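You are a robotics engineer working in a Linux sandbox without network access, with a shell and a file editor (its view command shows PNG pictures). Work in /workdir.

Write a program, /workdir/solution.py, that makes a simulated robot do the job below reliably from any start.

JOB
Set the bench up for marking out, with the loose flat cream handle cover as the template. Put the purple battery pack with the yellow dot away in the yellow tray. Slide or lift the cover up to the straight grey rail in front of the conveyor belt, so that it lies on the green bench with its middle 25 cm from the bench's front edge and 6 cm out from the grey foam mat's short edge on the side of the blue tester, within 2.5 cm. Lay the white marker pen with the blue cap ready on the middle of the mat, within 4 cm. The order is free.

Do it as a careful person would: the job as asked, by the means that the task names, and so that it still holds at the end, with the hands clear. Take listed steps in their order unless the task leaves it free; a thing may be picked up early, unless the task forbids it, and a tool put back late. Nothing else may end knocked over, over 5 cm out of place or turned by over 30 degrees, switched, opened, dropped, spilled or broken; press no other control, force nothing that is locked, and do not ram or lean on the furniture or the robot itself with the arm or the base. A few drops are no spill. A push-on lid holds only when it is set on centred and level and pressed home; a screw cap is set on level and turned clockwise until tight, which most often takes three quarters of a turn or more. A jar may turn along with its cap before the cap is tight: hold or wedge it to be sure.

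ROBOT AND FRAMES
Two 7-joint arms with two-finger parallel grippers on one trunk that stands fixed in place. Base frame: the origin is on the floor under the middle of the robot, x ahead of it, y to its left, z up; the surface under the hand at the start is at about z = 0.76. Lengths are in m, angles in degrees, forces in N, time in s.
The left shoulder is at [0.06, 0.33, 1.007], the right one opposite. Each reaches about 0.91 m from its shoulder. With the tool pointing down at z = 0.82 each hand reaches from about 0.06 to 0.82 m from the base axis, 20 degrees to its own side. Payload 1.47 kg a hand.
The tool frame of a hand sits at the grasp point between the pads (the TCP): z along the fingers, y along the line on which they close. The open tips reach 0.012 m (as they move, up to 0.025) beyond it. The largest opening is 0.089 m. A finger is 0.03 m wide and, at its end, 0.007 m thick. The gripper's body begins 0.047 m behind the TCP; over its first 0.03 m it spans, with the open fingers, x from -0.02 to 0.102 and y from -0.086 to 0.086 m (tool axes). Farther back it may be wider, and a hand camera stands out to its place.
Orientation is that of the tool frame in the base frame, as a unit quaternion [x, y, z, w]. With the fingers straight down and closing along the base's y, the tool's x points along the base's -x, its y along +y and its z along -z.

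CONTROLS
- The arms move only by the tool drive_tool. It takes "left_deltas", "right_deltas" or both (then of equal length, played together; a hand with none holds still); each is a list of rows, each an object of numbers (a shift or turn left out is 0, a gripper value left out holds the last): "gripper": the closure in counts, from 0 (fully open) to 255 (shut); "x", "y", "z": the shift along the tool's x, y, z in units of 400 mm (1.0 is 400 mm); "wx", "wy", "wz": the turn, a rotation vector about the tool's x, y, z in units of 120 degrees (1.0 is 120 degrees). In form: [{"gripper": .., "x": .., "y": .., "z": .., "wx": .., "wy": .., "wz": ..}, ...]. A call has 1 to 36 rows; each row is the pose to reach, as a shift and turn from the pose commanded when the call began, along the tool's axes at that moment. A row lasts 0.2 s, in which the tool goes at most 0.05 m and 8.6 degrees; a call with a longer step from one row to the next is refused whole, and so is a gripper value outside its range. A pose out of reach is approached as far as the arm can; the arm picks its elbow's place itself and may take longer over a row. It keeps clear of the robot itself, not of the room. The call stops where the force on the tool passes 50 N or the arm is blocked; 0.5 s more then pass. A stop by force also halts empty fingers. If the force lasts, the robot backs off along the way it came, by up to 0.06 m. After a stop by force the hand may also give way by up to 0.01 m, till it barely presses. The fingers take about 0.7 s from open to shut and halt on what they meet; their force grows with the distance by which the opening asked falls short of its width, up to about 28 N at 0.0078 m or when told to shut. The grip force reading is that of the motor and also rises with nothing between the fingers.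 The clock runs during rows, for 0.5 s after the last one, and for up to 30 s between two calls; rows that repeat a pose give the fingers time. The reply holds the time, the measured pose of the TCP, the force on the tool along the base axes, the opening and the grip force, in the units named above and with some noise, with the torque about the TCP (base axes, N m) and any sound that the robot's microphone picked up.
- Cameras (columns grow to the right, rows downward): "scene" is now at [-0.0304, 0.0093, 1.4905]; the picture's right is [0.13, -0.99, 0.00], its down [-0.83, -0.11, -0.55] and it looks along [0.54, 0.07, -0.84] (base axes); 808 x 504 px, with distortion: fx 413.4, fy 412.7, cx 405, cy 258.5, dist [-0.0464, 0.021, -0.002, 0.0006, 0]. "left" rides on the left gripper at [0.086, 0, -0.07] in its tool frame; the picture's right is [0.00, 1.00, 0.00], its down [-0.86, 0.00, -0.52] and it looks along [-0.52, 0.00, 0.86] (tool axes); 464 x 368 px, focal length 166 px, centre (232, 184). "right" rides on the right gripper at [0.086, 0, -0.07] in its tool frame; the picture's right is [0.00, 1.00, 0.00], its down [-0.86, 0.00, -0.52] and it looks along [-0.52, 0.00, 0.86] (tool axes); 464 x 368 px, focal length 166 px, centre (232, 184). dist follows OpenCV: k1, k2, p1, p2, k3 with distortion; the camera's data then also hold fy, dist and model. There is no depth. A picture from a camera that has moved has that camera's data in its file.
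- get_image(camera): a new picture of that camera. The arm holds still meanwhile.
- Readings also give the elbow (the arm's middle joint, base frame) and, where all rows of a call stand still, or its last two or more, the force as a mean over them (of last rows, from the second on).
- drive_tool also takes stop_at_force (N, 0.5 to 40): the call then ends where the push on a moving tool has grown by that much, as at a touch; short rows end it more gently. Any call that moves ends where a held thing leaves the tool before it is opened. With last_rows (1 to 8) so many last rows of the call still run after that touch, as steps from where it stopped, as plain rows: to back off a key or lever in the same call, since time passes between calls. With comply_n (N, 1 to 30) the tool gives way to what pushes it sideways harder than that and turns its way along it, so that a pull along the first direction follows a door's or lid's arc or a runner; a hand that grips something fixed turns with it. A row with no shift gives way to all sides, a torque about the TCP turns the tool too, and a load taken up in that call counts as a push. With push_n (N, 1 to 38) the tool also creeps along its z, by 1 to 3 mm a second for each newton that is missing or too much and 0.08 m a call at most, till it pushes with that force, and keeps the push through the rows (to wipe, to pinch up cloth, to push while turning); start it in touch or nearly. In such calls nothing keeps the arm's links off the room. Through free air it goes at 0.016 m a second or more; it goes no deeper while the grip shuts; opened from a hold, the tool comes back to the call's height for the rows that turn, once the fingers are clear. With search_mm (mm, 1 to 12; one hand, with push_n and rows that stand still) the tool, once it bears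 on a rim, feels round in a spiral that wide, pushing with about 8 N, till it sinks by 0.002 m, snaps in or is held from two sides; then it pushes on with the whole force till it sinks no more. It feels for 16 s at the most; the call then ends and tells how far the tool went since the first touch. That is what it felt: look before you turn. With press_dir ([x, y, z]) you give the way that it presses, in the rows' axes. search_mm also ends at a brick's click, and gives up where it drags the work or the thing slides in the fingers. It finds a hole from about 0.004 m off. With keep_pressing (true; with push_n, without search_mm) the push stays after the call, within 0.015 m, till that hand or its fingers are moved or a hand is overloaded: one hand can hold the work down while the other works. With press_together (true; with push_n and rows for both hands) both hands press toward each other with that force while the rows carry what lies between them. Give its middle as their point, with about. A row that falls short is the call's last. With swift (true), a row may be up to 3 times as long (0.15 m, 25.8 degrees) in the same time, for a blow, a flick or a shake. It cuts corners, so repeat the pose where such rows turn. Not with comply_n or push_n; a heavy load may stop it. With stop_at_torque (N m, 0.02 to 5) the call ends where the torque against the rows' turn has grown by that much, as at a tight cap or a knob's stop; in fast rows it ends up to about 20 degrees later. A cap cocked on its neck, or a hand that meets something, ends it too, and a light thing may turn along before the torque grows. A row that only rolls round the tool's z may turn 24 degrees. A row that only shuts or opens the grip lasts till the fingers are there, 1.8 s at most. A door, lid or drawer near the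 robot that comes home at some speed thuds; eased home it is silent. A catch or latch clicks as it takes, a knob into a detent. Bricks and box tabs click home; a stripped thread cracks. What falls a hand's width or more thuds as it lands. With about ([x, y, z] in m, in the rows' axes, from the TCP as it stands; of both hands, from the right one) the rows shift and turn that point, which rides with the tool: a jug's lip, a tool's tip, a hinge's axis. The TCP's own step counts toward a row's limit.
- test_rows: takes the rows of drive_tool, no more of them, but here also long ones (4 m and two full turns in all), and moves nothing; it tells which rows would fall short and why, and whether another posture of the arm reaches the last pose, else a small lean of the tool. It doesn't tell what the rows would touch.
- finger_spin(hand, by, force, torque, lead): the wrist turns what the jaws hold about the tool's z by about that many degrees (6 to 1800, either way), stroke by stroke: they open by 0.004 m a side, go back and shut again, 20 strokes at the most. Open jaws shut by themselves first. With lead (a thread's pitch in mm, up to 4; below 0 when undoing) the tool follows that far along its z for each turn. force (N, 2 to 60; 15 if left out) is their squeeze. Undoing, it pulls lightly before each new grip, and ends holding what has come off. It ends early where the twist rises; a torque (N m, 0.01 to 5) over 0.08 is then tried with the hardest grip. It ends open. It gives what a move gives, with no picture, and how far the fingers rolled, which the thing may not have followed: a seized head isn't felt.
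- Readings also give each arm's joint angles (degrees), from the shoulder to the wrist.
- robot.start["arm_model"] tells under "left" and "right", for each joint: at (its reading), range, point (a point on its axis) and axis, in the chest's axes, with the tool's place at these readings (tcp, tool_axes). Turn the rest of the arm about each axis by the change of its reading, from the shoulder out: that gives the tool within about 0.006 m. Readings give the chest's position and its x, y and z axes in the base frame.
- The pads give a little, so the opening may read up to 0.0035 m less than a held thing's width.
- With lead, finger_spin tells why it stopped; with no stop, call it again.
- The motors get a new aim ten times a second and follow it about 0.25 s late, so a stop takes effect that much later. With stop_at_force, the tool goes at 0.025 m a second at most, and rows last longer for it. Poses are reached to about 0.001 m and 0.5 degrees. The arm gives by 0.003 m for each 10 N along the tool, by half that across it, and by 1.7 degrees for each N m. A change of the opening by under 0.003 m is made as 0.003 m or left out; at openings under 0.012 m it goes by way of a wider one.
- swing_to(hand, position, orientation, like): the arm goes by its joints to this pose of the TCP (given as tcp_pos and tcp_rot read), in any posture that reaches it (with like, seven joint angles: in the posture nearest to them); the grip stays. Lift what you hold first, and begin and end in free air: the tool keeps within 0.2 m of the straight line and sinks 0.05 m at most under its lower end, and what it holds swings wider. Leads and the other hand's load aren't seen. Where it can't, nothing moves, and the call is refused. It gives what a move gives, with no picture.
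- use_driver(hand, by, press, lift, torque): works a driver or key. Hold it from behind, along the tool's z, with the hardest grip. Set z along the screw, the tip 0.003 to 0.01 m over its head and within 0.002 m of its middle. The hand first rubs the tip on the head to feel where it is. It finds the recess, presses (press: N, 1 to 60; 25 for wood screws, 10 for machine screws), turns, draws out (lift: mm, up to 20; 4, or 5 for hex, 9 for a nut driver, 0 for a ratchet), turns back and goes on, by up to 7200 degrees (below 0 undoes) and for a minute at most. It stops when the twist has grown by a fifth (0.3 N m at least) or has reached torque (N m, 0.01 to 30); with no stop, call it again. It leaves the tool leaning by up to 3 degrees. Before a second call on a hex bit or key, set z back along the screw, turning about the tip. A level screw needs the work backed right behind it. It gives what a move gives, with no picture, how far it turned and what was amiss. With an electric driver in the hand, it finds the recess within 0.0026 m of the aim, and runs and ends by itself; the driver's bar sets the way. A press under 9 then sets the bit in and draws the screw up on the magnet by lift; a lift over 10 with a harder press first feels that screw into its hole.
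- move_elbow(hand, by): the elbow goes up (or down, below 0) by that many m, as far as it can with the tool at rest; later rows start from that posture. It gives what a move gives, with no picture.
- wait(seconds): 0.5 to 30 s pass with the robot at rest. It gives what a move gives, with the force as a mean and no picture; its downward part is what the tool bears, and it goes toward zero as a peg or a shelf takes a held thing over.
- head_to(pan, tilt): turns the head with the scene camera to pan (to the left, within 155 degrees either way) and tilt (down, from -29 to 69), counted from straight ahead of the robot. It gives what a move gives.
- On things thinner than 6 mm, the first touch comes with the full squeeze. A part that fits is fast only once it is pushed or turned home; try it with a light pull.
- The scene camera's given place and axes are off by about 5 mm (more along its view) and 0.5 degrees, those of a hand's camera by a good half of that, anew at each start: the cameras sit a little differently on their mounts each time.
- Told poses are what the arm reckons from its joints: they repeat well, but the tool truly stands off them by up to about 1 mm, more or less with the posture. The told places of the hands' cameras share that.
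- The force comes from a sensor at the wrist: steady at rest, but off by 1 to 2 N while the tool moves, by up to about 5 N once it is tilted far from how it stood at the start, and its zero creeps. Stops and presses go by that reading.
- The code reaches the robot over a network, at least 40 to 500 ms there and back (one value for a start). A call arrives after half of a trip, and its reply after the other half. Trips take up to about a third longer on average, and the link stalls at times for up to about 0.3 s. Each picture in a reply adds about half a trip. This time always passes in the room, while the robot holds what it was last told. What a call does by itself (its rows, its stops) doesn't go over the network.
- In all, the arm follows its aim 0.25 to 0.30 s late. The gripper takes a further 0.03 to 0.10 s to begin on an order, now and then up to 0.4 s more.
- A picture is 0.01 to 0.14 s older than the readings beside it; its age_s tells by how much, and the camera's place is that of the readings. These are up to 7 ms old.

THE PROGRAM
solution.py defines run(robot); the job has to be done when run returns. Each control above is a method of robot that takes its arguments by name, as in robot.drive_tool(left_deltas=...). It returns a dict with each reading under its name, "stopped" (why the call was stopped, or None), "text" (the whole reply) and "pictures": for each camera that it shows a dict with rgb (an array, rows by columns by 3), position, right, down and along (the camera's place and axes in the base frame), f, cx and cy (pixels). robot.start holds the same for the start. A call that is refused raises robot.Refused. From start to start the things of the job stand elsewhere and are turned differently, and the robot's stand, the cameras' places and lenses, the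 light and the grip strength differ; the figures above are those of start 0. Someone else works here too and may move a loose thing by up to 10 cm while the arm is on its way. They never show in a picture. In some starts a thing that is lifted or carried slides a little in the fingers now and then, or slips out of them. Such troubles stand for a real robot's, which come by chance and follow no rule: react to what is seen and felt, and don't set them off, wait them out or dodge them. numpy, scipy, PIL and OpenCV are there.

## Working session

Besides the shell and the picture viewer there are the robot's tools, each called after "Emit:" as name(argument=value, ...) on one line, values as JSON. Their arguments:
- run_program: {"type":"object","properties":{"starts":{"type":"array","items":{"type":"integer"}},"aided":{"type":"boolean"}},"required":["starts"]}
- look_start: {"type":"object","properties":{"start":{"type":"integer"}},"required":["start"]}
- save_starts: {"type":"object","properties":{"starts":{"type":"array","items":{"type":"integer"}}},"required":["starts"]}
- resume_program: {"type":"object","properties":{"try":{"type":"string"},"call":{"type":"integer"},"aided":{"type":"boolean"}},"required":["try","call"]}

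Start 0 reads:
time_s: 0.0
left_tcp_pos: [0.3998, 0.2334, 1.076]
left_tcp_rot: [0.0, 1.0, 0.0, 0.0]
left_contact_force: [0.0, 0.0, 0.0]
left_wrist_torque: [0.0, 0.0, 0.0]
left_width: 0.0888
left_gripper_force: 0.0
left_joint angles: [42.4, -26.5, -20.7, 122.5, -9.1, 82.5, -155.0]
left_elbow: [0.0091, 0.402, 1.2911]
right_tcp_pos: [0.4463, -0.1233, 1.0604]
right_tcp_rot: [0.0, 1.0, 0.0, 0.0]
right_contact_force: [0.0, 0.0, 0.0]
right_wrist_torque: [0.0, 0.0, 0.0]
right_width: 0.0888
right_gripper_force: 0.1
right_joint angles: [43.5, -8.3, -14.2, 110.3, -2.1, 77.7, -150.0]
right_elbow: [0.075, -0.3338, 1.304]
chest position: [-0.0001, 0.0001, 1.007]
chest axes: [[1.0, -0.0002, 0.0], [0.0002, 1.0, 0.0], [0.0, 0.0, 1.0]]
head pan, tilt: [7.4, 56.8]
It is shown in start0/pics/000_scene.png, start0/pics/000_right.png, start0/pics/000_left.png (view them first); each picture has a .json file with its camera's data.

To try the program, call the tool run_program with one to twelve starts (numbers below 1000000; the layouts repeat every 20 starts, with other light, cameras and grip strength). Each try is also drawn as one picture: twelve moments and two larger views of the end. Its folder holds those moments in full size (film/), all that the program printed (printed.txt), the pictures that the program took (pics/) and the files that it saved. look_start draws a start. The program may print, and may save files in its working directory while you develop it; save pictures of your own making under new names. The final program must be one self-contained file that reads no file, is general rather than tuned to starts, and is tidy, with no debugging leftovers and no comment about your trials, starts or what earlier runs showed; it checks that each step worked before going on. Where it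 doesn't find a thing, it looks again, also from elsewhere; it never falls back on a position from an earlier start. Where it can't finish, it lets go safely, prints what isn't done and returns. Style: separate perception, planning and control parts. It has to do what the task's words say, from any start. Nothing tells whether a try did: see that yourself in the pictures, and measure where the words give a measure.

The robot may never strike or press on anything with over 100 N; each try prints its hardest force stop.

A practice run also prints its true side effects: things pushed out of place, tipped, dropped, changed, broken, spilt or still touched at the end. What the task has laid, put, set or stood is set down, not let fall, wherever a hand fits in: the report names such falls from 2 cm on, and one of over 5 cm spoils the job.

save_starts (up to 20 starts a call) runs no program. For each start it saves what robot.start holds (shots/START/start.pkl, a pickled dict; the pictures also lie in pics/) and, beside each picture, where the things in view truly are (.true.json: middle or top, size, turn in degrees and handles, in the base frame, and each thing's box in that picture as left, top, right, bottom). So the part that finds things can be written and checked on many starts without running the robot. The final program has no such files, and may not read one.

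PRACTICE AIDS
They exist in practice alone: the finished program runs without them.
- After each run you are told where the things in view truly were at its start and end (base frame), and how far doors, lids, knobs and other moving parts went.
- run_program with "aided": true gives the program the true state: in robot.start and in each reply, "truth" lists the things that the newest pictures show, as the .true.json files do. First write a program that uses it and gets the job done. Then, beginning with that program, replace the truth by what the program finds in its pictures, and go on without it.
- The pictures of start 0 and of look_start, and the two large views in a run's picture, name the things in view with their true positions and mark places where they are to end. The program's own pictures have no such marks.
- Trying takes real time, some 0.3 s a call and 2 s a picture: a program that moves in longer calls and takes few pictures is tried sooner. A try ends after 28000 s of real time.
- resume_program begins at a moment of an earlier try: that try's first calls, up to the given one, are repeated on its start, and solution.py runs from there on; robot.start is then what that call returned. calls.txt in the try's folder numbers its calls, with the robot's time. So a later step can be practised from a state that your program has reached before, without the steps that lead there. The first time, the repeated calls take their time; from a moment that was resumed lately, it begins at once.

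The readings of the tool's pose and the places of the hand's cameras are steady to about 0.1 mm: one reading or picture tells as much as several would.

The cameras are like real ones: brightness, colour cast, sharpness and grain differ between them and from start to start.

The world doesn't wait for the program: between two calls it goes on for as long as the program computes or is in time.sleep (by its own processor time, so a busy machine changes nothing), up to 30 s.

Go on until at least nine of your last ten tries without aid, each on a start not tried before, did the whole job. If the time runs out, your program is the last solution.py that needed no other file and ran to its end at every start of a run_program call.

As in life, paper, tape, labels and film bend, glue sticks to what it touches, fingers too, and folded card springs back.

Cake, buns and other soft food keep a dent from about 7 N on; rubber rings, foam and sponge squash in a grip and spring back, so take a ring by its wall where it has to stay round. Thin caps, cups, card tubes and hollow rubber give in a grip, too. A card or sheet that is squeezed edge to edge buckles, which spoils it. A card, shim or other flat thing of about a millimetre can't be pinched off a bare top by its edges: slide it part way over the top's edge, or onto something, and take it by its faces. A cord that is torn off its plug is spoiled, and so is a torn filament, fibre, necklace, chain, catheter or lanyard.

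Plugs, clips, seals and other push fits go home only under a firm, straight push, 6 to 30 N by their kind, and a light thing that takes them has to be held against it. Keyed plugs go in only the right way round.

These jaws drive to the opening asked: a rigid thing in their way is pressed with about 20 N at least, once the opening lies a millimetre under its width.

```bash
cd /workdir; ls -laR . | head -50; cat start0/pics/*.json; nproc; free -g; python3 -c "import cv2, scipy, numpy; print(cv2.__version__, scipy.__version__, numpy.__version__)"; pip list 2>/dev/null
```

```text
.:
total 16
drwxr-xr-x  4 agent agent 4096 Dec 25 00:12 .
drwxr-xr-x 22 root  root  4096 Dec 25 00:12 ..
drwxr-xr-x  2 agent agent 4096 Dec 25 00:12 pics
drwxr-xr-x  3 agent agent 4096 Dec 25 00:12 start0

./pics:
total 8
drwxr-xr-x 2 agent agent 4096 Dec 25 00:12 .
drwxr-xr-x 4 agent agent 4096 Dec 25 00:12 ..

./start0:
total 12
drwxr-xr-x 3 agent agent 4096 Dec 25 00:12 .
drwxr-xr-x 4 agent agent 4096 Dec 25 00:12 ..
drwxr-xr-x 2 agent agent 4096 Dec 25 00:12 pics

./start0/pics:
total 1108
drwxr-xr-x 2 agent agent   4096 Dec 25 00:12 .
drwxr-xr-x 3 agent agent   4096 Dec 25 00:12 ..
-rw-r--r-- 1 agent agent    196 Jan  1  1970 000_left.json
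-rw-r--r-- 1 agent agent 262990 Jan  1  1970 000_left.png
-rw-r--r-- 1 agent agent    195 Jan  1  1970 000_right.json
-rw-r--r-- 1 agent agent 279238 Jan  1  1970 000_right.png
-rw-r--r-- 1 agent agent    276 Jan  1  1970 000_scene.json
-rw-r--r-- 1 agent agent 564163 Jan  1  1970 000_scene.png
{"position": [0.3124, 0.2325, 1.1464], "right": [0.0007, 1.0, -0.0007], "down": [0.8563, -0.0002, 0.5165], "along": [0.5166, -0.001, -0.8563], "f": 166.1, "cx": 232.0, "cy": 184.0, "age_s": 0.039}{"position": [0.3597, -0.1236, 1.131], "right": [0.0021, 1.0, -0.0006], "down": [0.856, -0.0015, 0.5169], "along": [0.5169, -0.0016, -0.856], "f": 166.1, "cx": 232.0, "cy": 184.0, "age_s": 0.029}{"position": [-0.0304, 0.0093, 1.4905], "right": [0.1292, -0.9916, 0.0], "down": [-0.8293, -0.1081, -0.5483], "along": [0.5437, 0.0708, -0.8363], "f": 413.4, "cx": 405.0, "cy": 258.5, "fy": 412.7, "dist": [-0.0464, 0.021, -0.002, 0.0006, 0], "model": "radial", "age_s": 0.018}2
               total        used        free      shared  buff/cache   available
Mem:               3           0           3           0           0           3
Swap:              0           0           0
4.12.0 1.16.1 2.3.5
```

View /workdir/start0/pics/000_scene.png

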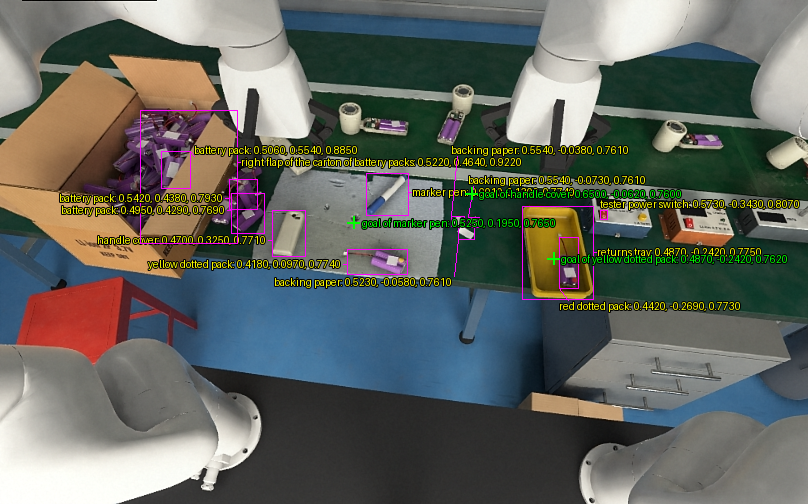

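View /workdir/start0/pics/000_right.png

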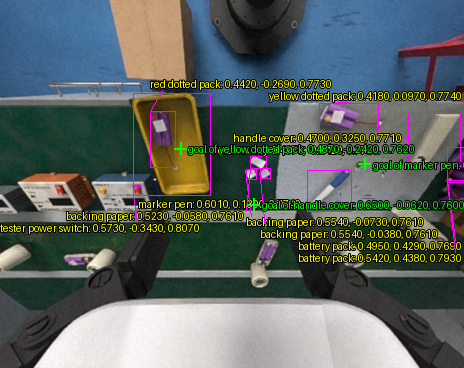

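View /workdir/start0/pics/000_left.png

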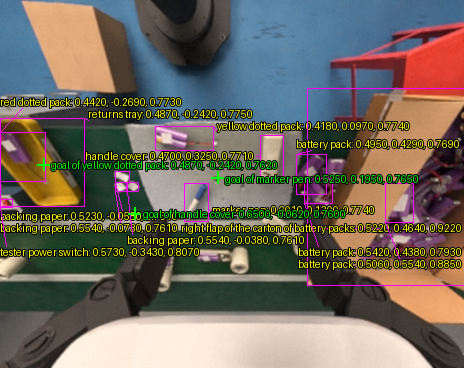

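Emit:
save_starts(starts=[0,1,2,3,4,5,6,7,8,9,10,11,12,13,14,15,16,17,18,19])

```text
shots/0: start.pkl, pics/000_scene.true.json, pics/000_right.true.json, pics/000_left.true.json
shots/1: start.pkl, pics/000_scene.true.json, pics/000_right.true.json, pics/000_left.true.json
shots/2: start.pkl, pics/000_scene.true.json, pics/000_right.true.json, pics/000_left.true.json
shots/3: start.pkl, pics/000_scene.true.json, pics/000_right.true.json, pics/000_left.true.json
shots/4: start.pkl, pics/000_scene.true.json, pics/000_right.true.json, pics/000_left.true.json
shots/5: start.pkl, pics/000_scene.true.json, pics/000_right.true.json, pics/000_left.true.json
shots/6: start.pkl, pics/000_scene.true.json, pics/000_right.true.json, pics/000_left.true.json
shots/7: start.pkl, pics/000_scene.true.json, pics/000_right.true.json, pics/000_left.true.json
shots/8: start.pkl, pics/000_scene.true.json, pics/000_right.true.json, pics/000_left.true.json
shots/9: start.pkl, pics/000_scene.true.json, pics/000_right.true.json, pics/000_left.true.json
shots/10: start.pkl, pics/000_scene.true.json, pics/000_right.true.json, pics/000_left.true.json
shots/11: start.pkl, pics/000_scene.true.json, pics/000_right.true.json, pics/000_left.true.json
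shots/12: start.pkl, pics/000_scene.true.json, pics/000_right.true.json, pics/000_left.true.json
shots/13: start.pkl, pics/000_scene.true.json, pics/000_right.true.json, pics/000_left.true.json
shots/14: start.pkl, pics/000_scene.true.json, pics/000_right.true.json, pics/000_left.true.json
shots/15: start.pkl, pics/000_scene.true.json, pics/000_right.true.json, pics/000_left.true.json
shots/16: start.pkl, pics/000_scene.true.json, pics/000_right.true.json, pics/000_left.true.json
shots/17: start.pkl, pics/000_scene.true.json, pics/000_right.true.json, pics/000_left.true.json
shots/18: start.pkl, pics/000_scene.true.json, pics/000_right.true.json, pics/000_left.true.json
shots/19: start.pkl, pics/000_scene.true.json, pics/000_right.true.json, pics/000_left.true.json
```

```bash
cd /workdir; ls -la shots/0 shots/0/pics; cat shots/0/pics/000_scene.true.json; echo; python3 -c "
import pickle
d=pickle.load(open('shots/0/start.pkl','rb'))
for k,v in d.items():
    if k=='pictures':
        for c,p in v.items(): print(c,{a:(b.shape if hasattr(b,'shape') and b.ndim>1 else b) for a,b in p.items()})
    else: print(repr(k),v)
"
```

```text
shots/0:
total 2212
drwxr-xr-x  3 agent agent    4096 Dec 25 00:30 .
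drwxr-xr-x 22 agent agent    4096 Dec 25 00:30 ..
drwxr-xr-x  2 agent agent    4096 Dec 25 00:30 pics
-rw-r--r--  1 agent agent 2251068 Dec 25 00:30 start.pkl

shots/0/pics:
total 1104
drwxr-xr-x 2 agent agent   4096 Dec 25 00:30 .
drwxr-xr-x 3 agent agent   4096 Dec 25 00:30 ..
-rw-r--r-- 1 agent agent    196 Jan  1  1970 000_left.json
-rw-r--r-- 1 agent agent 248456 Jan  1  1970 000_left.png
-rw-r--r-- 1 agent agent   3161 Jan  1  1970 000_left.true.json
-rw-r--r-- 1 agent agent    195 Jan  1  1970 000_right.json
-rw-r--r-- 1 agent agent 275807 Jan  1  1970 000_right.png
-rw-r--r-- 1 agent agent   3112 Jan  1  1970 000_right.true.json
-rw-r--r-- 1 agent agent    276 Jan  1  1970 000_scene.json
-rw-r--r-- 1 agent agent 567166 Jan  1  1970 000_scene.png
-rw-r--r-- 1 agent agent   3171 Jan  1  1970 000_scene.true.json
{"time_s": 0.0, "things": [{"name": "yellow dotted pack", "centre": [0.418, 0.097, 0.774], "size": [0.036, 0.066, 0.018], "yaw": -16.0, "tilt": 0, "foot_top_z": [0.765, 0.783], "box": [347, 249, 407, 274]}, {"name": "returns tray", "top": [0.487, -0.242, 0.762], "size": [0.194, 0.094], "yaw": -176.0}, {"name": "handle cover", "centre": [0.47, 0.325, 0.771], "size": [0.044, 0.117, 0.011], "yaw": -90.0, "tilt": 0, "foot_top_z": [0.765, 0.776], "box": [272, 210, 305, 256]}, {"name": "rail right of the mat", "top": [0.645, -0.035, 0.76], "size": [0.15, 0.15], "yaw": -90.0}, {"name": "marker pen", "centre": [0.601, 0.13, 0.774], "size": [0.135, 0.02, 0.018], "yaw": 152.0, "tilt": 0, "foot_top_z": [0.765, 0.783], "box": [366, 173, 408, 215]}, {"name": "foam mat", "top": [0.52, 0.19, 0.765], "size": [0.28, 0.22], "yaw": -90.0}, {"name": "right flap of the carton of battery packs", "centre": [0.522, 0.464, 0.922], "moves": "turns", "axis": [1.0, -0.02, 0.0], "pivot":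 [0.523, 0.519, 0.912], "now": 170.1, "shut_open": [0.0, 170.0], "box": [140, 110, 237, 243]}, {"name": "backing paper", "centre": [0.523, -0.058, 0.761], "corners": [[0.537, -0.048, 0.768], [0.522, -0.039, 0.763], [0.507, -0.069, 0.76], [0.523, -0.077, 0.76]], "top_z": 0.768, "own_corners": [[0.507, -0.069, 0.76], [0.523, -0.077, 0.76], [0.537, -0.048, 0.768], [0.522, -0.039, 0.763]], "lies_open": 1.0, "box": [458, 225, 474, 239]}, {"name": "returns tray", "centre": [0.487, -0.242, 0.775], "size": [0.21, 0.11, 0.03], "yaw": -176.0, "tilt": 0, "foot_top_z": [0.76, 0.79], "box": [522, 206, 593, 299]}, {"name": "red dotted pack", "centre": [0.442, -0.269, 0.773], "size": [0.036, 0.066, 0.018], "yaw": -93.0, "tilt": 0, "foot_top_z": [0.764, 0.782], "box": [559, 237, 578, 288]}, {"name": "backing paper", "centre": [0.554, -0.073, 0.761], "corners": [[0.566, -0.077, 0.767], [0.559, -0.059, 0.76], [0.54, -0.068, 0.76], [0.549, -0.087, 0.76]], "top_z": 0.767, "own_corners": [[0.54, -0.068, 0.76], [0.549, -0.087, 0.76], [0.566, -0.077, 0.767], [0.559, -0.059, 0.76]], "lies_open": 1.0, "box": [468, 217, 479, 227]}, {"name": "backing paper", "centre": [0.554, -0.038, 0.761], "corners": [[0.569, -0.041, 0.76], [0.556, -0.023, 0.76], [0.538, -0.036, 0.76], [0.552, -0.052, 0.767]], "top_z": 0.767, "own_corners": [[0.556, -0.023, 0.76], [0.538, -0.036, 0.76], [0.552, -0.052, 0.767], [0.569, -0.041, 0.76]], "lies_open": 1.0, "box": [451, 216, 464, 226]}, {"name": "tester power switch", "centre": [0.573, -0.343, 0.807], "moves": "turns", "axis": [0.0, 1.0, 0.0], "pivot": [0.574, -0.343, 0.805], "now": -0.0, "shut_open": [0.0, 24.0], "box": [600, 210, 607, 219]}, {"name": "battery pack", "centre": [0.495, 0.429, 0.769], "size": [0.036, 0.066, 0.018], "yaw": -117.0, "tilt": 0, "foot_top_z":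 [0.76, 0.779], "box": [231, 193, 264, 233]}, {"name": "battery pack", "centre": [0.542, 0.438, 0.793], "size": [0.036, 0.066, 0.018], "yaw": 170.0, "tilt": 90, "foot_top_z": [0.76, 0.826], "box": [229, 179, 257, 209]}, {"name": "battery pack", "centre": [0.506, 0.554, 0.885], "size": [0.036, 0.066, 0.018], "yaw": -78.0, "tilt": 24, "foot_top_z": [0.862, 0.908], "box": [161, 151, 190, 188]}]}
'stopped' None
'text' time_s: 0.0
left_tcp_pos: [0.3998, 0.2334, 1.076]
left_tcp_rot: [0.0, 1.0, 0.0, 0.0]
left_contact_force: [0.0, 0.0, 0.0]
left_wrist_torque: [0.0, 0.0, 0.0]
left_width: 0.0888
left_gripper_force: 0.0
left_joint angles: [42.4, -26.5, -20.7, 122.5, -9.1, 82.5, -155.0]
left_elbow: [0.0091, 0.402, 1.2911]
right_tcp_pos: [0.4463, -0.1233, 1.0604]
right_tcp_rot: [0.0, 1.0, 0.0, 0.0]
right_contact_force: [0.0, 0.0, 0.0]
right_wrist_torque: [0.0, 0.0, 0.0]
right_width: 0.0888
right_gripper_force: 0.1
right_joint angles: [43.5, -8.3, -14.2, 110.3, -2.1, 77.7, -150.0]
right_elbow: [0.075, -0.3338, 1.304]
chest position: [-0.0001, 0.0001, 1.007]
chest axes: [[1.0, -0.0002, 0.0], [0.0002, 1.0, 0.0], [0.0, 0.0, 1.0]]
head pan, tilt: [7.4, 56.8]
'time_s' 0.0
'left_tcp_pos' [0.3998, 0.2334, 1.076]
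'left_tcp_rot' [0.0, 1.0, 0.0, 0.0]
'left_contact_force' [0.0, 0.0, 0.0]
'left_wrist_torque' [0.0, 0.0, 0.0]
'left_width' 0.0888
'left_gripper_force' 0.0
'left_joint angles' [42.4, -26.5, -20.7, 122.5, -9.1, 82.5, -155.0]
'left_elbow' [0.0091, 0.402, 1.2911]
'right_tcp_pos' [0.4463, -0.1233, 1.0604]
'right_tcp_rot' [0.0, 1.0, 0.0, 0.0]
'right_contact_force' [0.0, 0.0, 0.0]
'right_wrist_torque' [0.0, 0.0, 0.0]
'right_width' 0.0888
'right_gripper_force' 0.1
'right_joint angles' [43.5, -8.3, -14.2, 110.3, -2.1, 77.7, -150.0]
'right_elbow' [0.075, -0.3338, 1.304]
'chest position' [-0.0001, 0.0001, 1.007]
'chest axes' [[1.0, -0.0002, 0.0], [0.0002, 1.0, 0.0], [0.0, 0.0, 1.0]]
'head pan, tilt' [7.4, 56.8]
scene {'position': array([-0.0304,  0.0093,  1.4905]), 'right': array([ 0.1292, -0.9916,  0.    ]), 'down': array([-0.8293, -0.1081, -0.5483]), 'along': array([ 0.5437,  0.0708, -0.8363]), 'f': 413.4, 'cx': 405.0, 'cy': 258.5, 'fy': 412.7, 'dist': array([-0.0464,  0.021 , -0.002 ,  0.0006,  0.    ]), 'model': 'radial', 'age_s': 0.018, 'rgb': (504, 808, 3)}
right {'position': array([ 0.3597, -0.1236,  1.131 ]), 'right': array([ 2.1e-03,  1.0e+00, -6.0e-04]), 'down': array([ 0.856 , -0.0015,  0.5169]), 'along': array([ 0.5169, -0.0016, -0.856 ]), 'f': 166.1, 'cx': 232.0, 'cy': 184.0, 'age_s': 0.029, 'rgb': (368, 464, 3)}
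left {'position': array([0.3124, 0.2325, 1.1464]), 'right': array([ 7.e-04,  1.e+00, -7.e-04]), 'down': array([ 8.563e-01, -2.000e-04,  5.165e-01]), 'along': array([ 0.5166, -0.001 , -0.8563]), 'f': 166.1, 'cx': 232.0, 'cy': 184.0, 'age_s': 0.039, 'rgb': (368, 464, 3)}
'arm_model' {'left': {'at': [42.4, -26.48, -20.66, 122.54, -9.09, 82.53, -155.03], 'range': [[-175.0, 175.0], [-116.0, 118.0], [-175.0, 175.0], [-3.0, 181.0], [-175.0, 175.0], [-95.0, 178.0], [-175.0, 175.0]], 'point': [[0.06, 0.33, 0.0], [0.06, 0.33, 0.0], [-0.0365, 0.4181, 0.2623], [0.0085, 0.4021, 0.2842], [0.3306, 0.2658, 0.3156], [0.3306, 0.2658, 0.3156], [0.3995, 0.2337, 0.2187]], 'axis': [[0.0, 0.0, -1.0], [0.6743, 0.7384, 0.0], [0.3293, -0.3007, -0.8951], [0.3978, 0.9039, -0.1573], [-0.899, 0.4182, 0.1297], [0.4217, 0.9067, -0.0006], [0.0, 0.0006, 1.0]], 'slides': [False, False, False, False, False, False, False], 'tcp': [0.3995, 0.2336, 0.0689], 'tool_axes': [[-1.0, -0.0005, 0.0], [-0.0005, 1.0, -0.0006], [0.0, -0.0006, -1.0]]}, 'right': {'at': [43.51, -8.29, -14.18, 110.32, -2.08, 77.74, -150.04], 'range': [[-175.0, 175.0], [-116.0, 118.0], [-175.0, 175.0], [-3.0, 181.0], [-175.0, 175.0], [-95.0, 178.0], [-175.0, 175.0]], 'point': [[0.06, -0.33, 0.0], [0.06, -0.33, 0.0], [0.0294, -0.3591, 0.2899], [0.0747, -0.3337, 0.2973], [0.3805, -0.161, 0.3002], [0.3805, -0.161, 0.3002], [0.4464, -0.1231, 0.2032]], 'axis': [[0.0, 0.0, 1.0], [-0.6885, 0.7252, 0.0], [-0.1046, -0.0993, 0.9895], [-0.4918, 0.87, 0.0353], [0.847, 0.4874, -0.2125], [-0.4988, 0.8667, -0.0001], [0.0, -0.0002, -1.0]], 'slides': [False, False, False, False, False, False, False], 'tcp': [0.4464, -0.1232, 0.0534], 'tool_axes': [[-1.0, 0.0006, 0.0], [0.0006, 1.0, -0.0002], [0.0, -0.0002, -1.0]]}}
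```

View /workdir/shots/0/pics/000_scene.png

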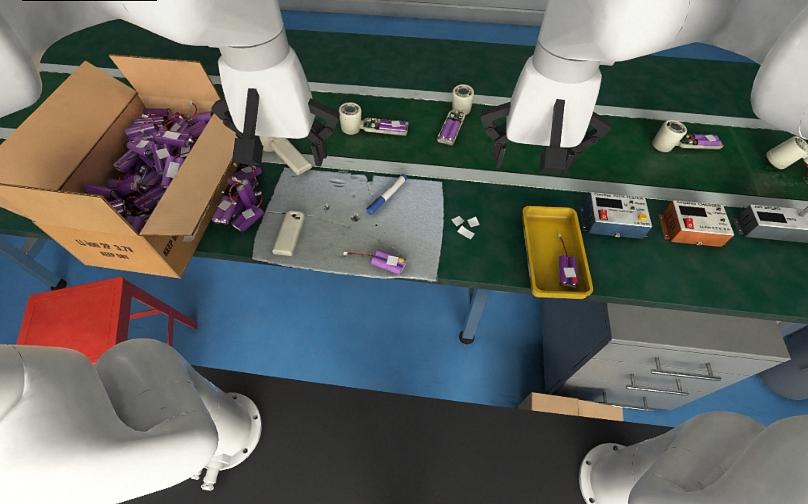

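```bash
cd /workdir; mkdir -p dev; cat > dev/sheet.py <<'E'
import cv2, numpy as np
for k in range(5):
    ims=[]
    for s in range(4*k,4*k+4):
        im=cv2.imread(f'shots/{s}/pics/000_scene.png')
        cv2.putText(im,str(s),(10,490),0,1,(0,0,255),2)
        ims.append(im)
    cv2.imwrite(f'dev/sheet{k}.png',np.vstack([np.hstack(ims[:2]),np.hstack(ims[2:])]))
E
python3 dev/sheet.py
python3 - <<'E'
import json,pickle
for s in range(20):
    d=pickle.load(open(f'/workdir/shots/{s}/start.pkl','rb'))
    T={}
    for c in ['scene','left','right']:
        for t in json.load(open(f'/workdir/shots/{s}/pics/000_{c}.true.json'))['things']:
            T[(t['name'],tuple(t.get('centre',t.get('top'))))]=t
    print('---',s,d['left_tcp_pos'],d['right_tcp_pos'],d['head pan, tilt'], d['chest position'])
    for (n,c),t in sorted(T.items()):
        if n in('backing paper','battery pack','tester power switch') or 'flap' in n: continue
        print('   ',n,c,t.get('size'),t.get('yaw'),t.get('tilt'))
E
```

```text
--- 0 [0.3998, 0.2334, 1.076] [0.4463, -0.1233, 1.0604] [7.4, 56.8] [-0.0001, 0.0001, 1.007]
    foam mat (0.52, 0.19, 0.765) [0.28, 0.22] -90.0 None
    handle cover (0.47, 0.325, 0.771) [0.044, 0.117, 0.011] -90.0 0
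    marker pen (0.601, 0.13, 0.774) [0.135, 0.02, 0.018] 152.0 0
    rail right of the mat (0.645, -0.035, 0.76) [0.15, 0.15] -90.0 None
    red dotted pack (0.442, -0.269, 0.773) [0.036, 0.066, 0.018] -93.0 0
    returns tray (0.487, -0.242, 0.762) [0.194, 0.094] -176.0 None
    returns tray (0.487, -0.242, 0.775) [0.21, 0.11, 0.03] -176.0 0
    yellow dotted pack (0.418, 0.097, 0.774) [0.036, 0.066, 0.018] -16.0 0
--- 1 [0.4954, 0.3699, 1.0382] [0.4617, -0.0337, 1.0397] [-5.2, 60.4] [-0.0001, -0.0002, 1.0071]
    battery plug (0.534, 0.592, 0.903) [0.006, 0.004, 0.007] 56.0 155
    foam mat (0.47, 0.24, 0.765) [0.28, 0.22] -90.0 None
    handle cover (0.434, 0.317, 0.771) [0.044, 0.117, 0.011] -90.0 0
    marker pen (0.516, 0.161, 0.774) [0.135, 0.02, 0.018] 53.0 0
    rail right of the mat (0.595, 0.015, 0.76) [0.15, 0.15] -90.0 None
    returns tray (0.481, -0.209, 0.762) [0.194, 0.094] -144.0 None
    yellow dotted pack (0.368, 0.218, 0.774) [0.036, 0.066, 0.018] 162.0 0
--- 2 [0.3934, 0.2441, 1.076] [0.4457, -0.1245, 1.0292] [2.8, 53.9] [0.0001, -0.0, 1.0071]
    foam mat (0.52, 0.24, 0.765) [0.28, 0.22] -90.0 None
    handle cover (0.433, 0.16, 0.771) [0.044, 0.117, 0.011] -90.0 0
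    marker pen (0.436, 0.315, 0.774) [0.135, 0.02, 0.018] -133.0 0
    rail right of the mat (0.645, 0.015, 0.76) [0.15, 0.15] -90.0 None
    red dotted pack (0.517, -0.252, 0.773) [0.036, 0.066, 0.018] -68.0 0
    returns tray (0.547, -0.209, 0.762) [0.194, 0.094] -151.0 None
    returns tray (0.547, -0.209, 0.775) [0.21, 0.11, 0.03] -151.0 0
    test button (0.576, -0.375, 0.809) None None None
    yellow dotted pack (0.46, 0.078, 0.774) [0.036, 0.066, 0.018] 171.0 0
--- 3 [0.4674, 0.346, 1.0437] [0.4489, -0.1106, 1.0239] [-4.6, 59.9] [0.0002, 0.0, 1.007]
    battery plug (0.484, 0.542, 0.903) [0.006, 0.004, 0.007] 56.0 155
    foam mat (0.42, 0.19, 0.765) [0.28, 0.22] -90.0 None
    handle cover (0.344, 0.118, 0.771) [0.044, 0.117, 0.011] -90.0 0
    marker pen (0.481, 0.33, 0.774) [0.135, 0.02, 0.018] -91.0 0
    rail right of the mat (0.545, -0.035, 0.76) [0.15, 0.15] -90.0 None
    red dotted pack (0.41, -0.234, 0.773) [0.036, 0.066, 0.018] -104.0 0
    returns tray (0.459, -0.217, 0.762) [0.194, 0.094] 173.0 None
    returns tray (0.459, -0.217, 0.775) [0.21, 0.11, 0.03] 173.0 0
    yellow dotted pack (0.525, 0.152, 0.774) [0.036, 0.066, 0.018] -15.0 0
--- 4 [0.4786, 0.249, 0.9861] [0.4282, -0.1758, 1.0246] [-13.2, 57.9] [0.0, 0.0001, 1.0071]
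    foam mat (0.52, 0.14, 0.765) [0.28, 0.22] -90.0 None
    handle cover (0.599, 0.082, 0.771) [0.044, 0.117, 0.011] -90.0 0
    marker pen (0.532, 0.284, 0.774) [0.135, 0.02, 0.018] -178.0 0
    rail right of the mat (0.645, -0.085, 0.76) [0.15, 0.15] -90.0 None
    returns tray (0.462, -0.284, 0.762) [0.194, 0.094] -87.0 None
    returns tray (0.462, -0.284, 0.775) [0.21, 0.11, 0.03] -87.0 0
    yellow dotted pack (0.433, -0.018, 0.774) [0.036, 0.066, 0.018] 167.0 0
--- 5 [0.3891, 0.2514, 1.0764] [0.4421, -0.1377, 1.0003] [8.9, 47.8] [0.0001, 0.0002, 1.0072]
    foam mat (0.47, 0.24, 0.765) [0.28, 0.22] -90.0 None
    handle cover (0.4, 0.204, 0.771) [0.044, 0.117, 0.011] -90.0 0
    marker pen (0.56, 0.27, 0.774) [0.135, 0.02, 0.018] -90.0 0
    rail right of the mat (0.595, 0.015, 0.76) [0.15, 0.15] -90.0 None
    red dotted pack (0.45, -0.287, 0.773) [0.036, 0.066, 0.018] -47.0 0
    returns tray (0.462, -0.236, 0.762) [0.194, 0.094] -130.0 None
    returns tray (0.462, -0.236, 0.775) [0.21, 0.11, 0.03] -130.0 0
    test button (0.526, -0.375, 0.809) None None None
    yellow dotted pack (0.56, 0.127, 0.774) [0.036, 0.066, 0.018] -127.0 0
--- 6 [0.4479, 0.2506, 1.0223] [0.441, -0.1426, 1.0485] [-14.2, 53.2] [0.0, -0.0001, 1.0071]
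    foam mat (0.47, 0.19, 0.765) [0.28, 0.22] -90.0 None
    handle cover (0.484, 0.22, 0.771) [0.044, 0.117, 0.011] -90.0 0
    marker pen (0.378, 0.086, 0.774) [0.135, 0.02, 0.018] 85.0 0
    rail right of the mat (0.595, -0.035, 0.76) [0.15, 0.15] -90.0 None
    red dotted pack (0.471, -0.226, 0.773) [0.036, 0.066, 0.018] 107.0 0
    returns tray (0.437, -0.266, 0.762) [0.194, 0.094] 24.0 None
    returns tray (0.437, -0.266, 0.775) [0.21, 0.11, 0.03] 24.0 0
    yellow dotted pack (0.461, 0.026, 0.774) [0.036, 0.066, 0.018] -85.0 0
--- 7 [0.4763, 0.2413, 0.996] [0.5587, -0.1482, 0.9719] [-10.9, 55.3] [-0.0001, -0.0001, 1.0069]
    foam mat (0.47, 0.19, 0.765) [0.28, 0.22] -90.0 None
    handle cover (0.554, 0.072, 0.771) [0.044, 0.117, 0.011] -90.0 0
    marker pen (0.587, 0.191, 0.774) [0.135, 0.02, 0.018] 106.0 0
    rail right of the mat (0.595, -0.035, 0.76) [0.15, 0.15] -90.0 None
    red dotted pack (0.444, -0.331, 0.773) [0.036, 0.066, 0.018] -46.0 0
    returns tray (0.456, -0.28, 0.762) [0.194, 0.094] -129.0 None
    returns tray (0.456, -0.28, 0.775) [0.21, 0.11, 0.03] -129.0 0
    yellow dotted pack (0.385, 0.2, 0.774) [0.036, 0.066, 0.018] -31.0 0
--- 8 [0.4745, 0.2789, 1.0201] [0.376, -0.1079, 1.0651] [18.3, 50.2] [0.0001, 0.0001, 1.007]
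    battery plug (0.484, 0.542, 0.903) [0.006, 0.004, 0.007] 56.0 155
    foam mat (0.42, 0.19, 0.765) [0.28, 0.22] -90.0 None
    hand fan (0.601, 0.405, 0.784) [0.057, 0.178, 0.062] 142.0 168
    handle cover (0.36, 0.177, 0.771) [0.044, 0.117, 0.011] -90.0 0
    marker pen (0.483, 0.281, 0.774) [0.135, 0.02, 0.018] -89.0 0
    rail right of the mat (0.545, -0.035, 0.76) [0.15, 0.15] -90.0 None
    returns tray (0.47, -0.22, 0.762) [0.194, 0.094] -6.0 None
    yellow dotted pack (0.516, 0.033, 0.774) [0.036, 0.066, 0.018] 97.0 0
--- 9 [0.5908, 0.2041, 0.9847] [0.4112, -0.213, 1.0703] [9.5, 57.3] [-0.0001, 0.0001, 1.0068]
    battery plug (0.515, 0.422, 0.776) [0.006, 0.004, 0.007] 170.0 117
    circuit board (0.685, 0.401, 0.763) [0.034, 0.007, 0.02] 21.0 91
    circuit board (0.783, 0.208, 0.782) [0.034, 0.007, 0.02] 3.0 96
    fan impeller (0.688, 0.45, 0.802) None None None
    foam mat (0.47, 0.19, 0.765) [0.28, 0.22] -90.0 None
    hand fan (0.651, 0.405, 0.784) [0.057, 0.178, 0.062] 142.0 168
    hand fan (0.783, 0.199, 0.787) [0.057, 0.178, 0.062] 3.0 4
    handle cover (0.447, 0.053, 0.771) [0.044, 0.117, 0.011] -90.0 0
    marker pen (0.415, 0.248, 0.774) [0.135, 0.02, 0.018] -26.0 0
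    rail right of the mat (0.595, -0.035, 0.76) [0.15, 0.15] -90.0 None
    returns tray (0.522, -0.235, 0.762) [0.194, 0.094] 21.0 None
    yellow dotted pack (0.565, 0.035, 0.774) [0.036, 0.066, 0.018] -20.0 0
--- 10 [0.4339, 0.3475, 0.9919] [0.5829, -0.0948, 0.9687] [7.1, 57.8] [-0.0, 0.0, 1.0068]
    foam mat (0.52, 0.24, 0.765) [0.28, 0.22] -90.0 None
    handle cover (0.57, 0.175, 0.771) [0.044, 0.117, 0.011] -90.0 0
    marker pen (0.574, 0.35, 0.774) [0.135, 0.02, 0.018] -92.0 0
    plug of the red dotted pack (0.513, -0.195, 0.766) [0.006, 0.004, 0.007] 119.0 90
    rail right of the mat (0.645, 0.015, 0.76) [0.15, 0.15] -90.0 None
    red dotted pack (0.603, -0.164, 0.773) [0.036, 0.066, 0.018] 101.0 0
    returns tray (0.566, -0.2, 0.762) [0.194, 0.094] 18.0 None
    returns tray (0.566, -0.2, 0.775) [0.21, 0.11, 0.03] 18.0 0
    yellow dotted pack (0.462, 0.076, 0.774) [0.036, 0.066, 0.018] -63.0 0
--- 11 [0.4407, 0.3014, 1.0165] [0.4524, -0.0966, 1.0476] [-15.8, 63.3] [0.0, -0.0, 1.007]
    foam mat (0.47, 0.19, 0.765) [0.28, 0.22] -90.0 None
    handle cover (0.568, 0.101, 0.771) [0.044, 0.117, 0.011] -90.0 0
    marker pen (0.56, 0.22, 0.774) [0.135, 0.02, 0.018] -90.0 0
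    rail right of the mat (0.595, -0.035, 0.76) [0.15, 0.15] -90.0 None
    returns tray (0.438, -0.25, 0.762) [0.194, 0.094] -104.0 None
    yellow dotted pack (0.365, 0.135, 0.774) [0.036, 0.066, 0.018] 144.0 0
--- 12 [0.4916, 0.3577, 0.9804] [0.4618, -0.0345, 0.9817] [-9.7, 57.2] [-0.0001, 0.0002, 1.007]
    foam mat (0.52, 0.24, 0.765) [0.28, 0.22] -90.0 None
    handle cover (0.436, 0.248, 0.771) [0.044, 0.117, 0.011] -90.0 0
    marker pen (0.498, 0.36, 0.774) [0.135, 0.02, 0.018] 13.0 0
    rail right of the mat (0.645, 0.015, 0.76) [0.15, 0.15] -90.0 None
    red dotted pack (0.474, -0.112, 0.773) [0.036, 0.066, 0.018] 160.0 0
    returns tray (0.486, -0.163, 0.762) [0.194, 0.094] 77.0 None
    returns tray (0.486, -0.163, 0.775) [0.21, 0.11, 0.03] 77.0 0
    yellow dotted pack (0.549, 0.139, 0.774) [0.036, 0.066, 0.018] -73.0 0
--- 13 [0.3989, 0.3212, 1.0558] [0.4492, -0.1108, 1.004] [1.4, 66.8] [0.0001, 0.0001, 1.0072]
    foam mat (0.42, 0.24, 0.765) [0.28, 0.22] -90.0 None
    handle cover (0.419, 0.314, 0.771) [0.044, 0.117, 0.011] -90.0 0
    marker pen (0.326, 0.143, 0.774) [0.135, 0.02, 0.018] 126.0 0
    rail right of the mat (0.545, 0.015, 0.76) [0.15, 0.15] -90.0 None
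    red dotted pack (0.363, -0.266, 0.773) [0.036, 0.066, 0.018] -65.0 0
    returns tray (0.39, -0.221, 0.762) [0.194, 0.094] -148.0 None
    returns tray (0.39, -0.221, 0.775) [0.21, 0.11, 0.03] -148.0 0
    test button (0.476, -0.375, 0.809) None None None
    yellow dotted pack (0.473, 0.163, 0.774) [0.036, 0.066, 0.018] -124.0 0
--- 14 [0.3819, 0.2613, 1.0634] [0.4382, -0.149, 1.0283] [-11.7, 49.4] [0.0001, 0.0001, 1.0072]
    foam mat (0.47, 0.19, 0.765) [0.28, 0.22] -90.0 None
    handle cover (0.426, 0.212, 0.771) [0.044, 0.117, 0.011] -90.0 0
    marker pen (0.358, 0.108, 0.774) [0.135, 0.02, 0.018] -83.0 0
    rail right of the mat (0.595, -0.035, 0.76) [0.15, 0.15] -90.0 None
    red dotted pack (0.463, -0.263, 0.773) [0.036, 0.066, 0.018] -7.0 0
    returns tray (0.44, -0.216, 0.762) [0.194, 0.094] -90.0 None
    returns tray (0.44, -0.216, 0.775) [0.21, 0.11, 0.03] -90.0 0
    yellow dotted pack (0.472, 0.066, 0.774) [0.036, 0.066, 0.018] -170.0 0
--- 15 [0.4412, 0.2846, 1.0125] [0.4489, -0.1124, 1.0067] [12.2, 57.8] [0.0, 0.0001, 1.007]
    foam mat (0.47, 0.19, 0.765) [0.28, 0.22] -90.0 None
    handle cover (0.535, 0.099, 0.771) [0.044, 0.117, 0.011] -90.0 0
    marker pen (0.563, 0.251, 0.774) [0.135, 0.02, 0.018] 175.0 0
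    rail right of the mat (0.595, -0.035, 0.76) [0.15, 0.15] -90.0 None
    red dotted pack (0.412, -0.16, 0.773) [0.036, 0.066, 0.018] 155.0 0
    returns tray (0.42, -0.212, 0.762) [0.194, 0.094] 72.0 None
    returns tray (0.42, -0.212, 0.775) [0.21, 0.11, 0.03] 72.0 0
    yellow dotted pack (0.366, 0.024, 0.774) [0.036, 0.066, 0.018] -15.0 0
--- 16 [0.4406, 0.2745, 1.0574] [0.6235, -0.2094, 0.9771] [3.3, 49.9] [0.0001, -0.0001, 1.007]
    foam mat (0.47, 0.19, 0.765) [0.28, 0.22] -90.0 None
    handle cover (0.508, 0.08, 0.771) [0.044, 0.117, 0.011] -90.0 0
    marker pen (0.444, 0.307, 0.774) [0.135, 0.02, 0.018] -64.0 0
    plug of the red dotted pack (0.506, -0.22, 0.766) [0.006, 0.004, 0.007] -10.0 90
    rail right of the mat (0.595, -0.035, 0.76) [0.15, 0.15] -90.0 None
    red dotted pack (0.473, -0.31, 0.773) [0.036, 0.066, 0.018] -28.0 0
    returns tray (0.468, -0.258, 0.762) [0.194, 0.094] -111.0 None
    returns tray (0.468, -0.258, 0.775) [0.21, 0.11, 0.03] -111.0 0
    test button (0.526, -0.425, 0.809) None None None
    yellow dotted pack (0.361, 0.138, 0.774) [0.036, 0.066, 0.018] 35.0 0
--- 17 [0.3713, 0.1254, 1.0711] [0.4065, -0.2213, 1.0403] [-17.6, 52.3] [-0.0, -0.0002, 1.007]
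    foam mat (0.47, 0.14, 0.765) [0.28, 0.22] -90.0 None
    handle cover (0.387, 0.073, 0.771) [0.044, 0.117, 0.011] -90.0 0
    marker pen (0.567, 0.067, 0.774) [0.135, 0.02, 0.018] -150.0 0
    rail right of the mat (0.595, -0.085, 0.76) [0.15, 0.15] -90.0 None
    red dotted pack (0.494, -0.343, 0.774) [0.036, 0.066, 0.018] -92.0 1
    returns tray (0.539, -0.316, 0.763) [0.194, 0.094] -175.0 None
    returns tray (0.539, -0.316, 0.776) [0.21, 0.11, 0.03] -175.0 1
    test button (0.526, -0.475, 0.809) None None None
    yellow dotted pack (0.419, 0.0, 0.774) [0.036, 0.066, 0.018] -127.0 0
--- 18 [0.4521, 0.2843, 0.9972] [0.4435, -0.1319, 0.9893] [-3.0, 58.7] [0.0, -0.0001, 1.007]
    foam mat (0.47, 0.19, 0.765) [0.28, 0.22] -90.0 None
    handle cover (0.47, 0.266, 0.771) [0.044, 0.117, 0.011] -90.0 0
    marker pen (0.565, 0.172, 0.774) [0.135, 0.02, 0.018] -27.0 0
    rail right of the mat (0.595, -0.035, 0.76) [0.15, 0.15] -90.0 None
    red dotted pack (0.423, -0.224, 0.773) [0.036, 0.066, 0.018] 159.0 0
    returns tray (0.434, -0.275, 0.762) [0.194, 0.094] 76.0 None
    returns tray (0.434, -0.275, 0.775) [0.21, 0.11, 0.03] 76.0 0
    yellow dotted pack (0.538, 0.051, 0.774) [0.036, 0.066, 0.018] 97.0 0
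--- 19 [0.4663, 0.2142, 1.0201] [0.4302, -0.1711, 1.0027] [-14.7, 59.3] [-0.0, -0.0, 1.0069]
    foam mat (0.47, 0.14, 0.765) [0.28, 0.22] -90.0 None
    handle cover (0.522, 0.019, 0.771) [0.044, 0.117, 0.011] -90.0 0
    marker pen (0.437, 0.282, 0.774) [0.135, 0.02, 0.018] -1.0 0
    rail right of the mat (0.595, -0.085, 0.76) [0.15, 0.15] -90.0 None
    red dotted pack (0.402, -0.359, 0.773) [0.036, 0.066, 0.018] -76.0 0
    returns tray (0.438, -0.32, 0.762) [0.194, 0.094] -159.0 None
    returns tray (0.438, -0.32, 0.775) [0.21, 0.11, 0.03] -159.0 0
    yellow dotted pack (0.366, 0.027, 0.774) [0.036, 0.066, 0.018] -171.0 0
```

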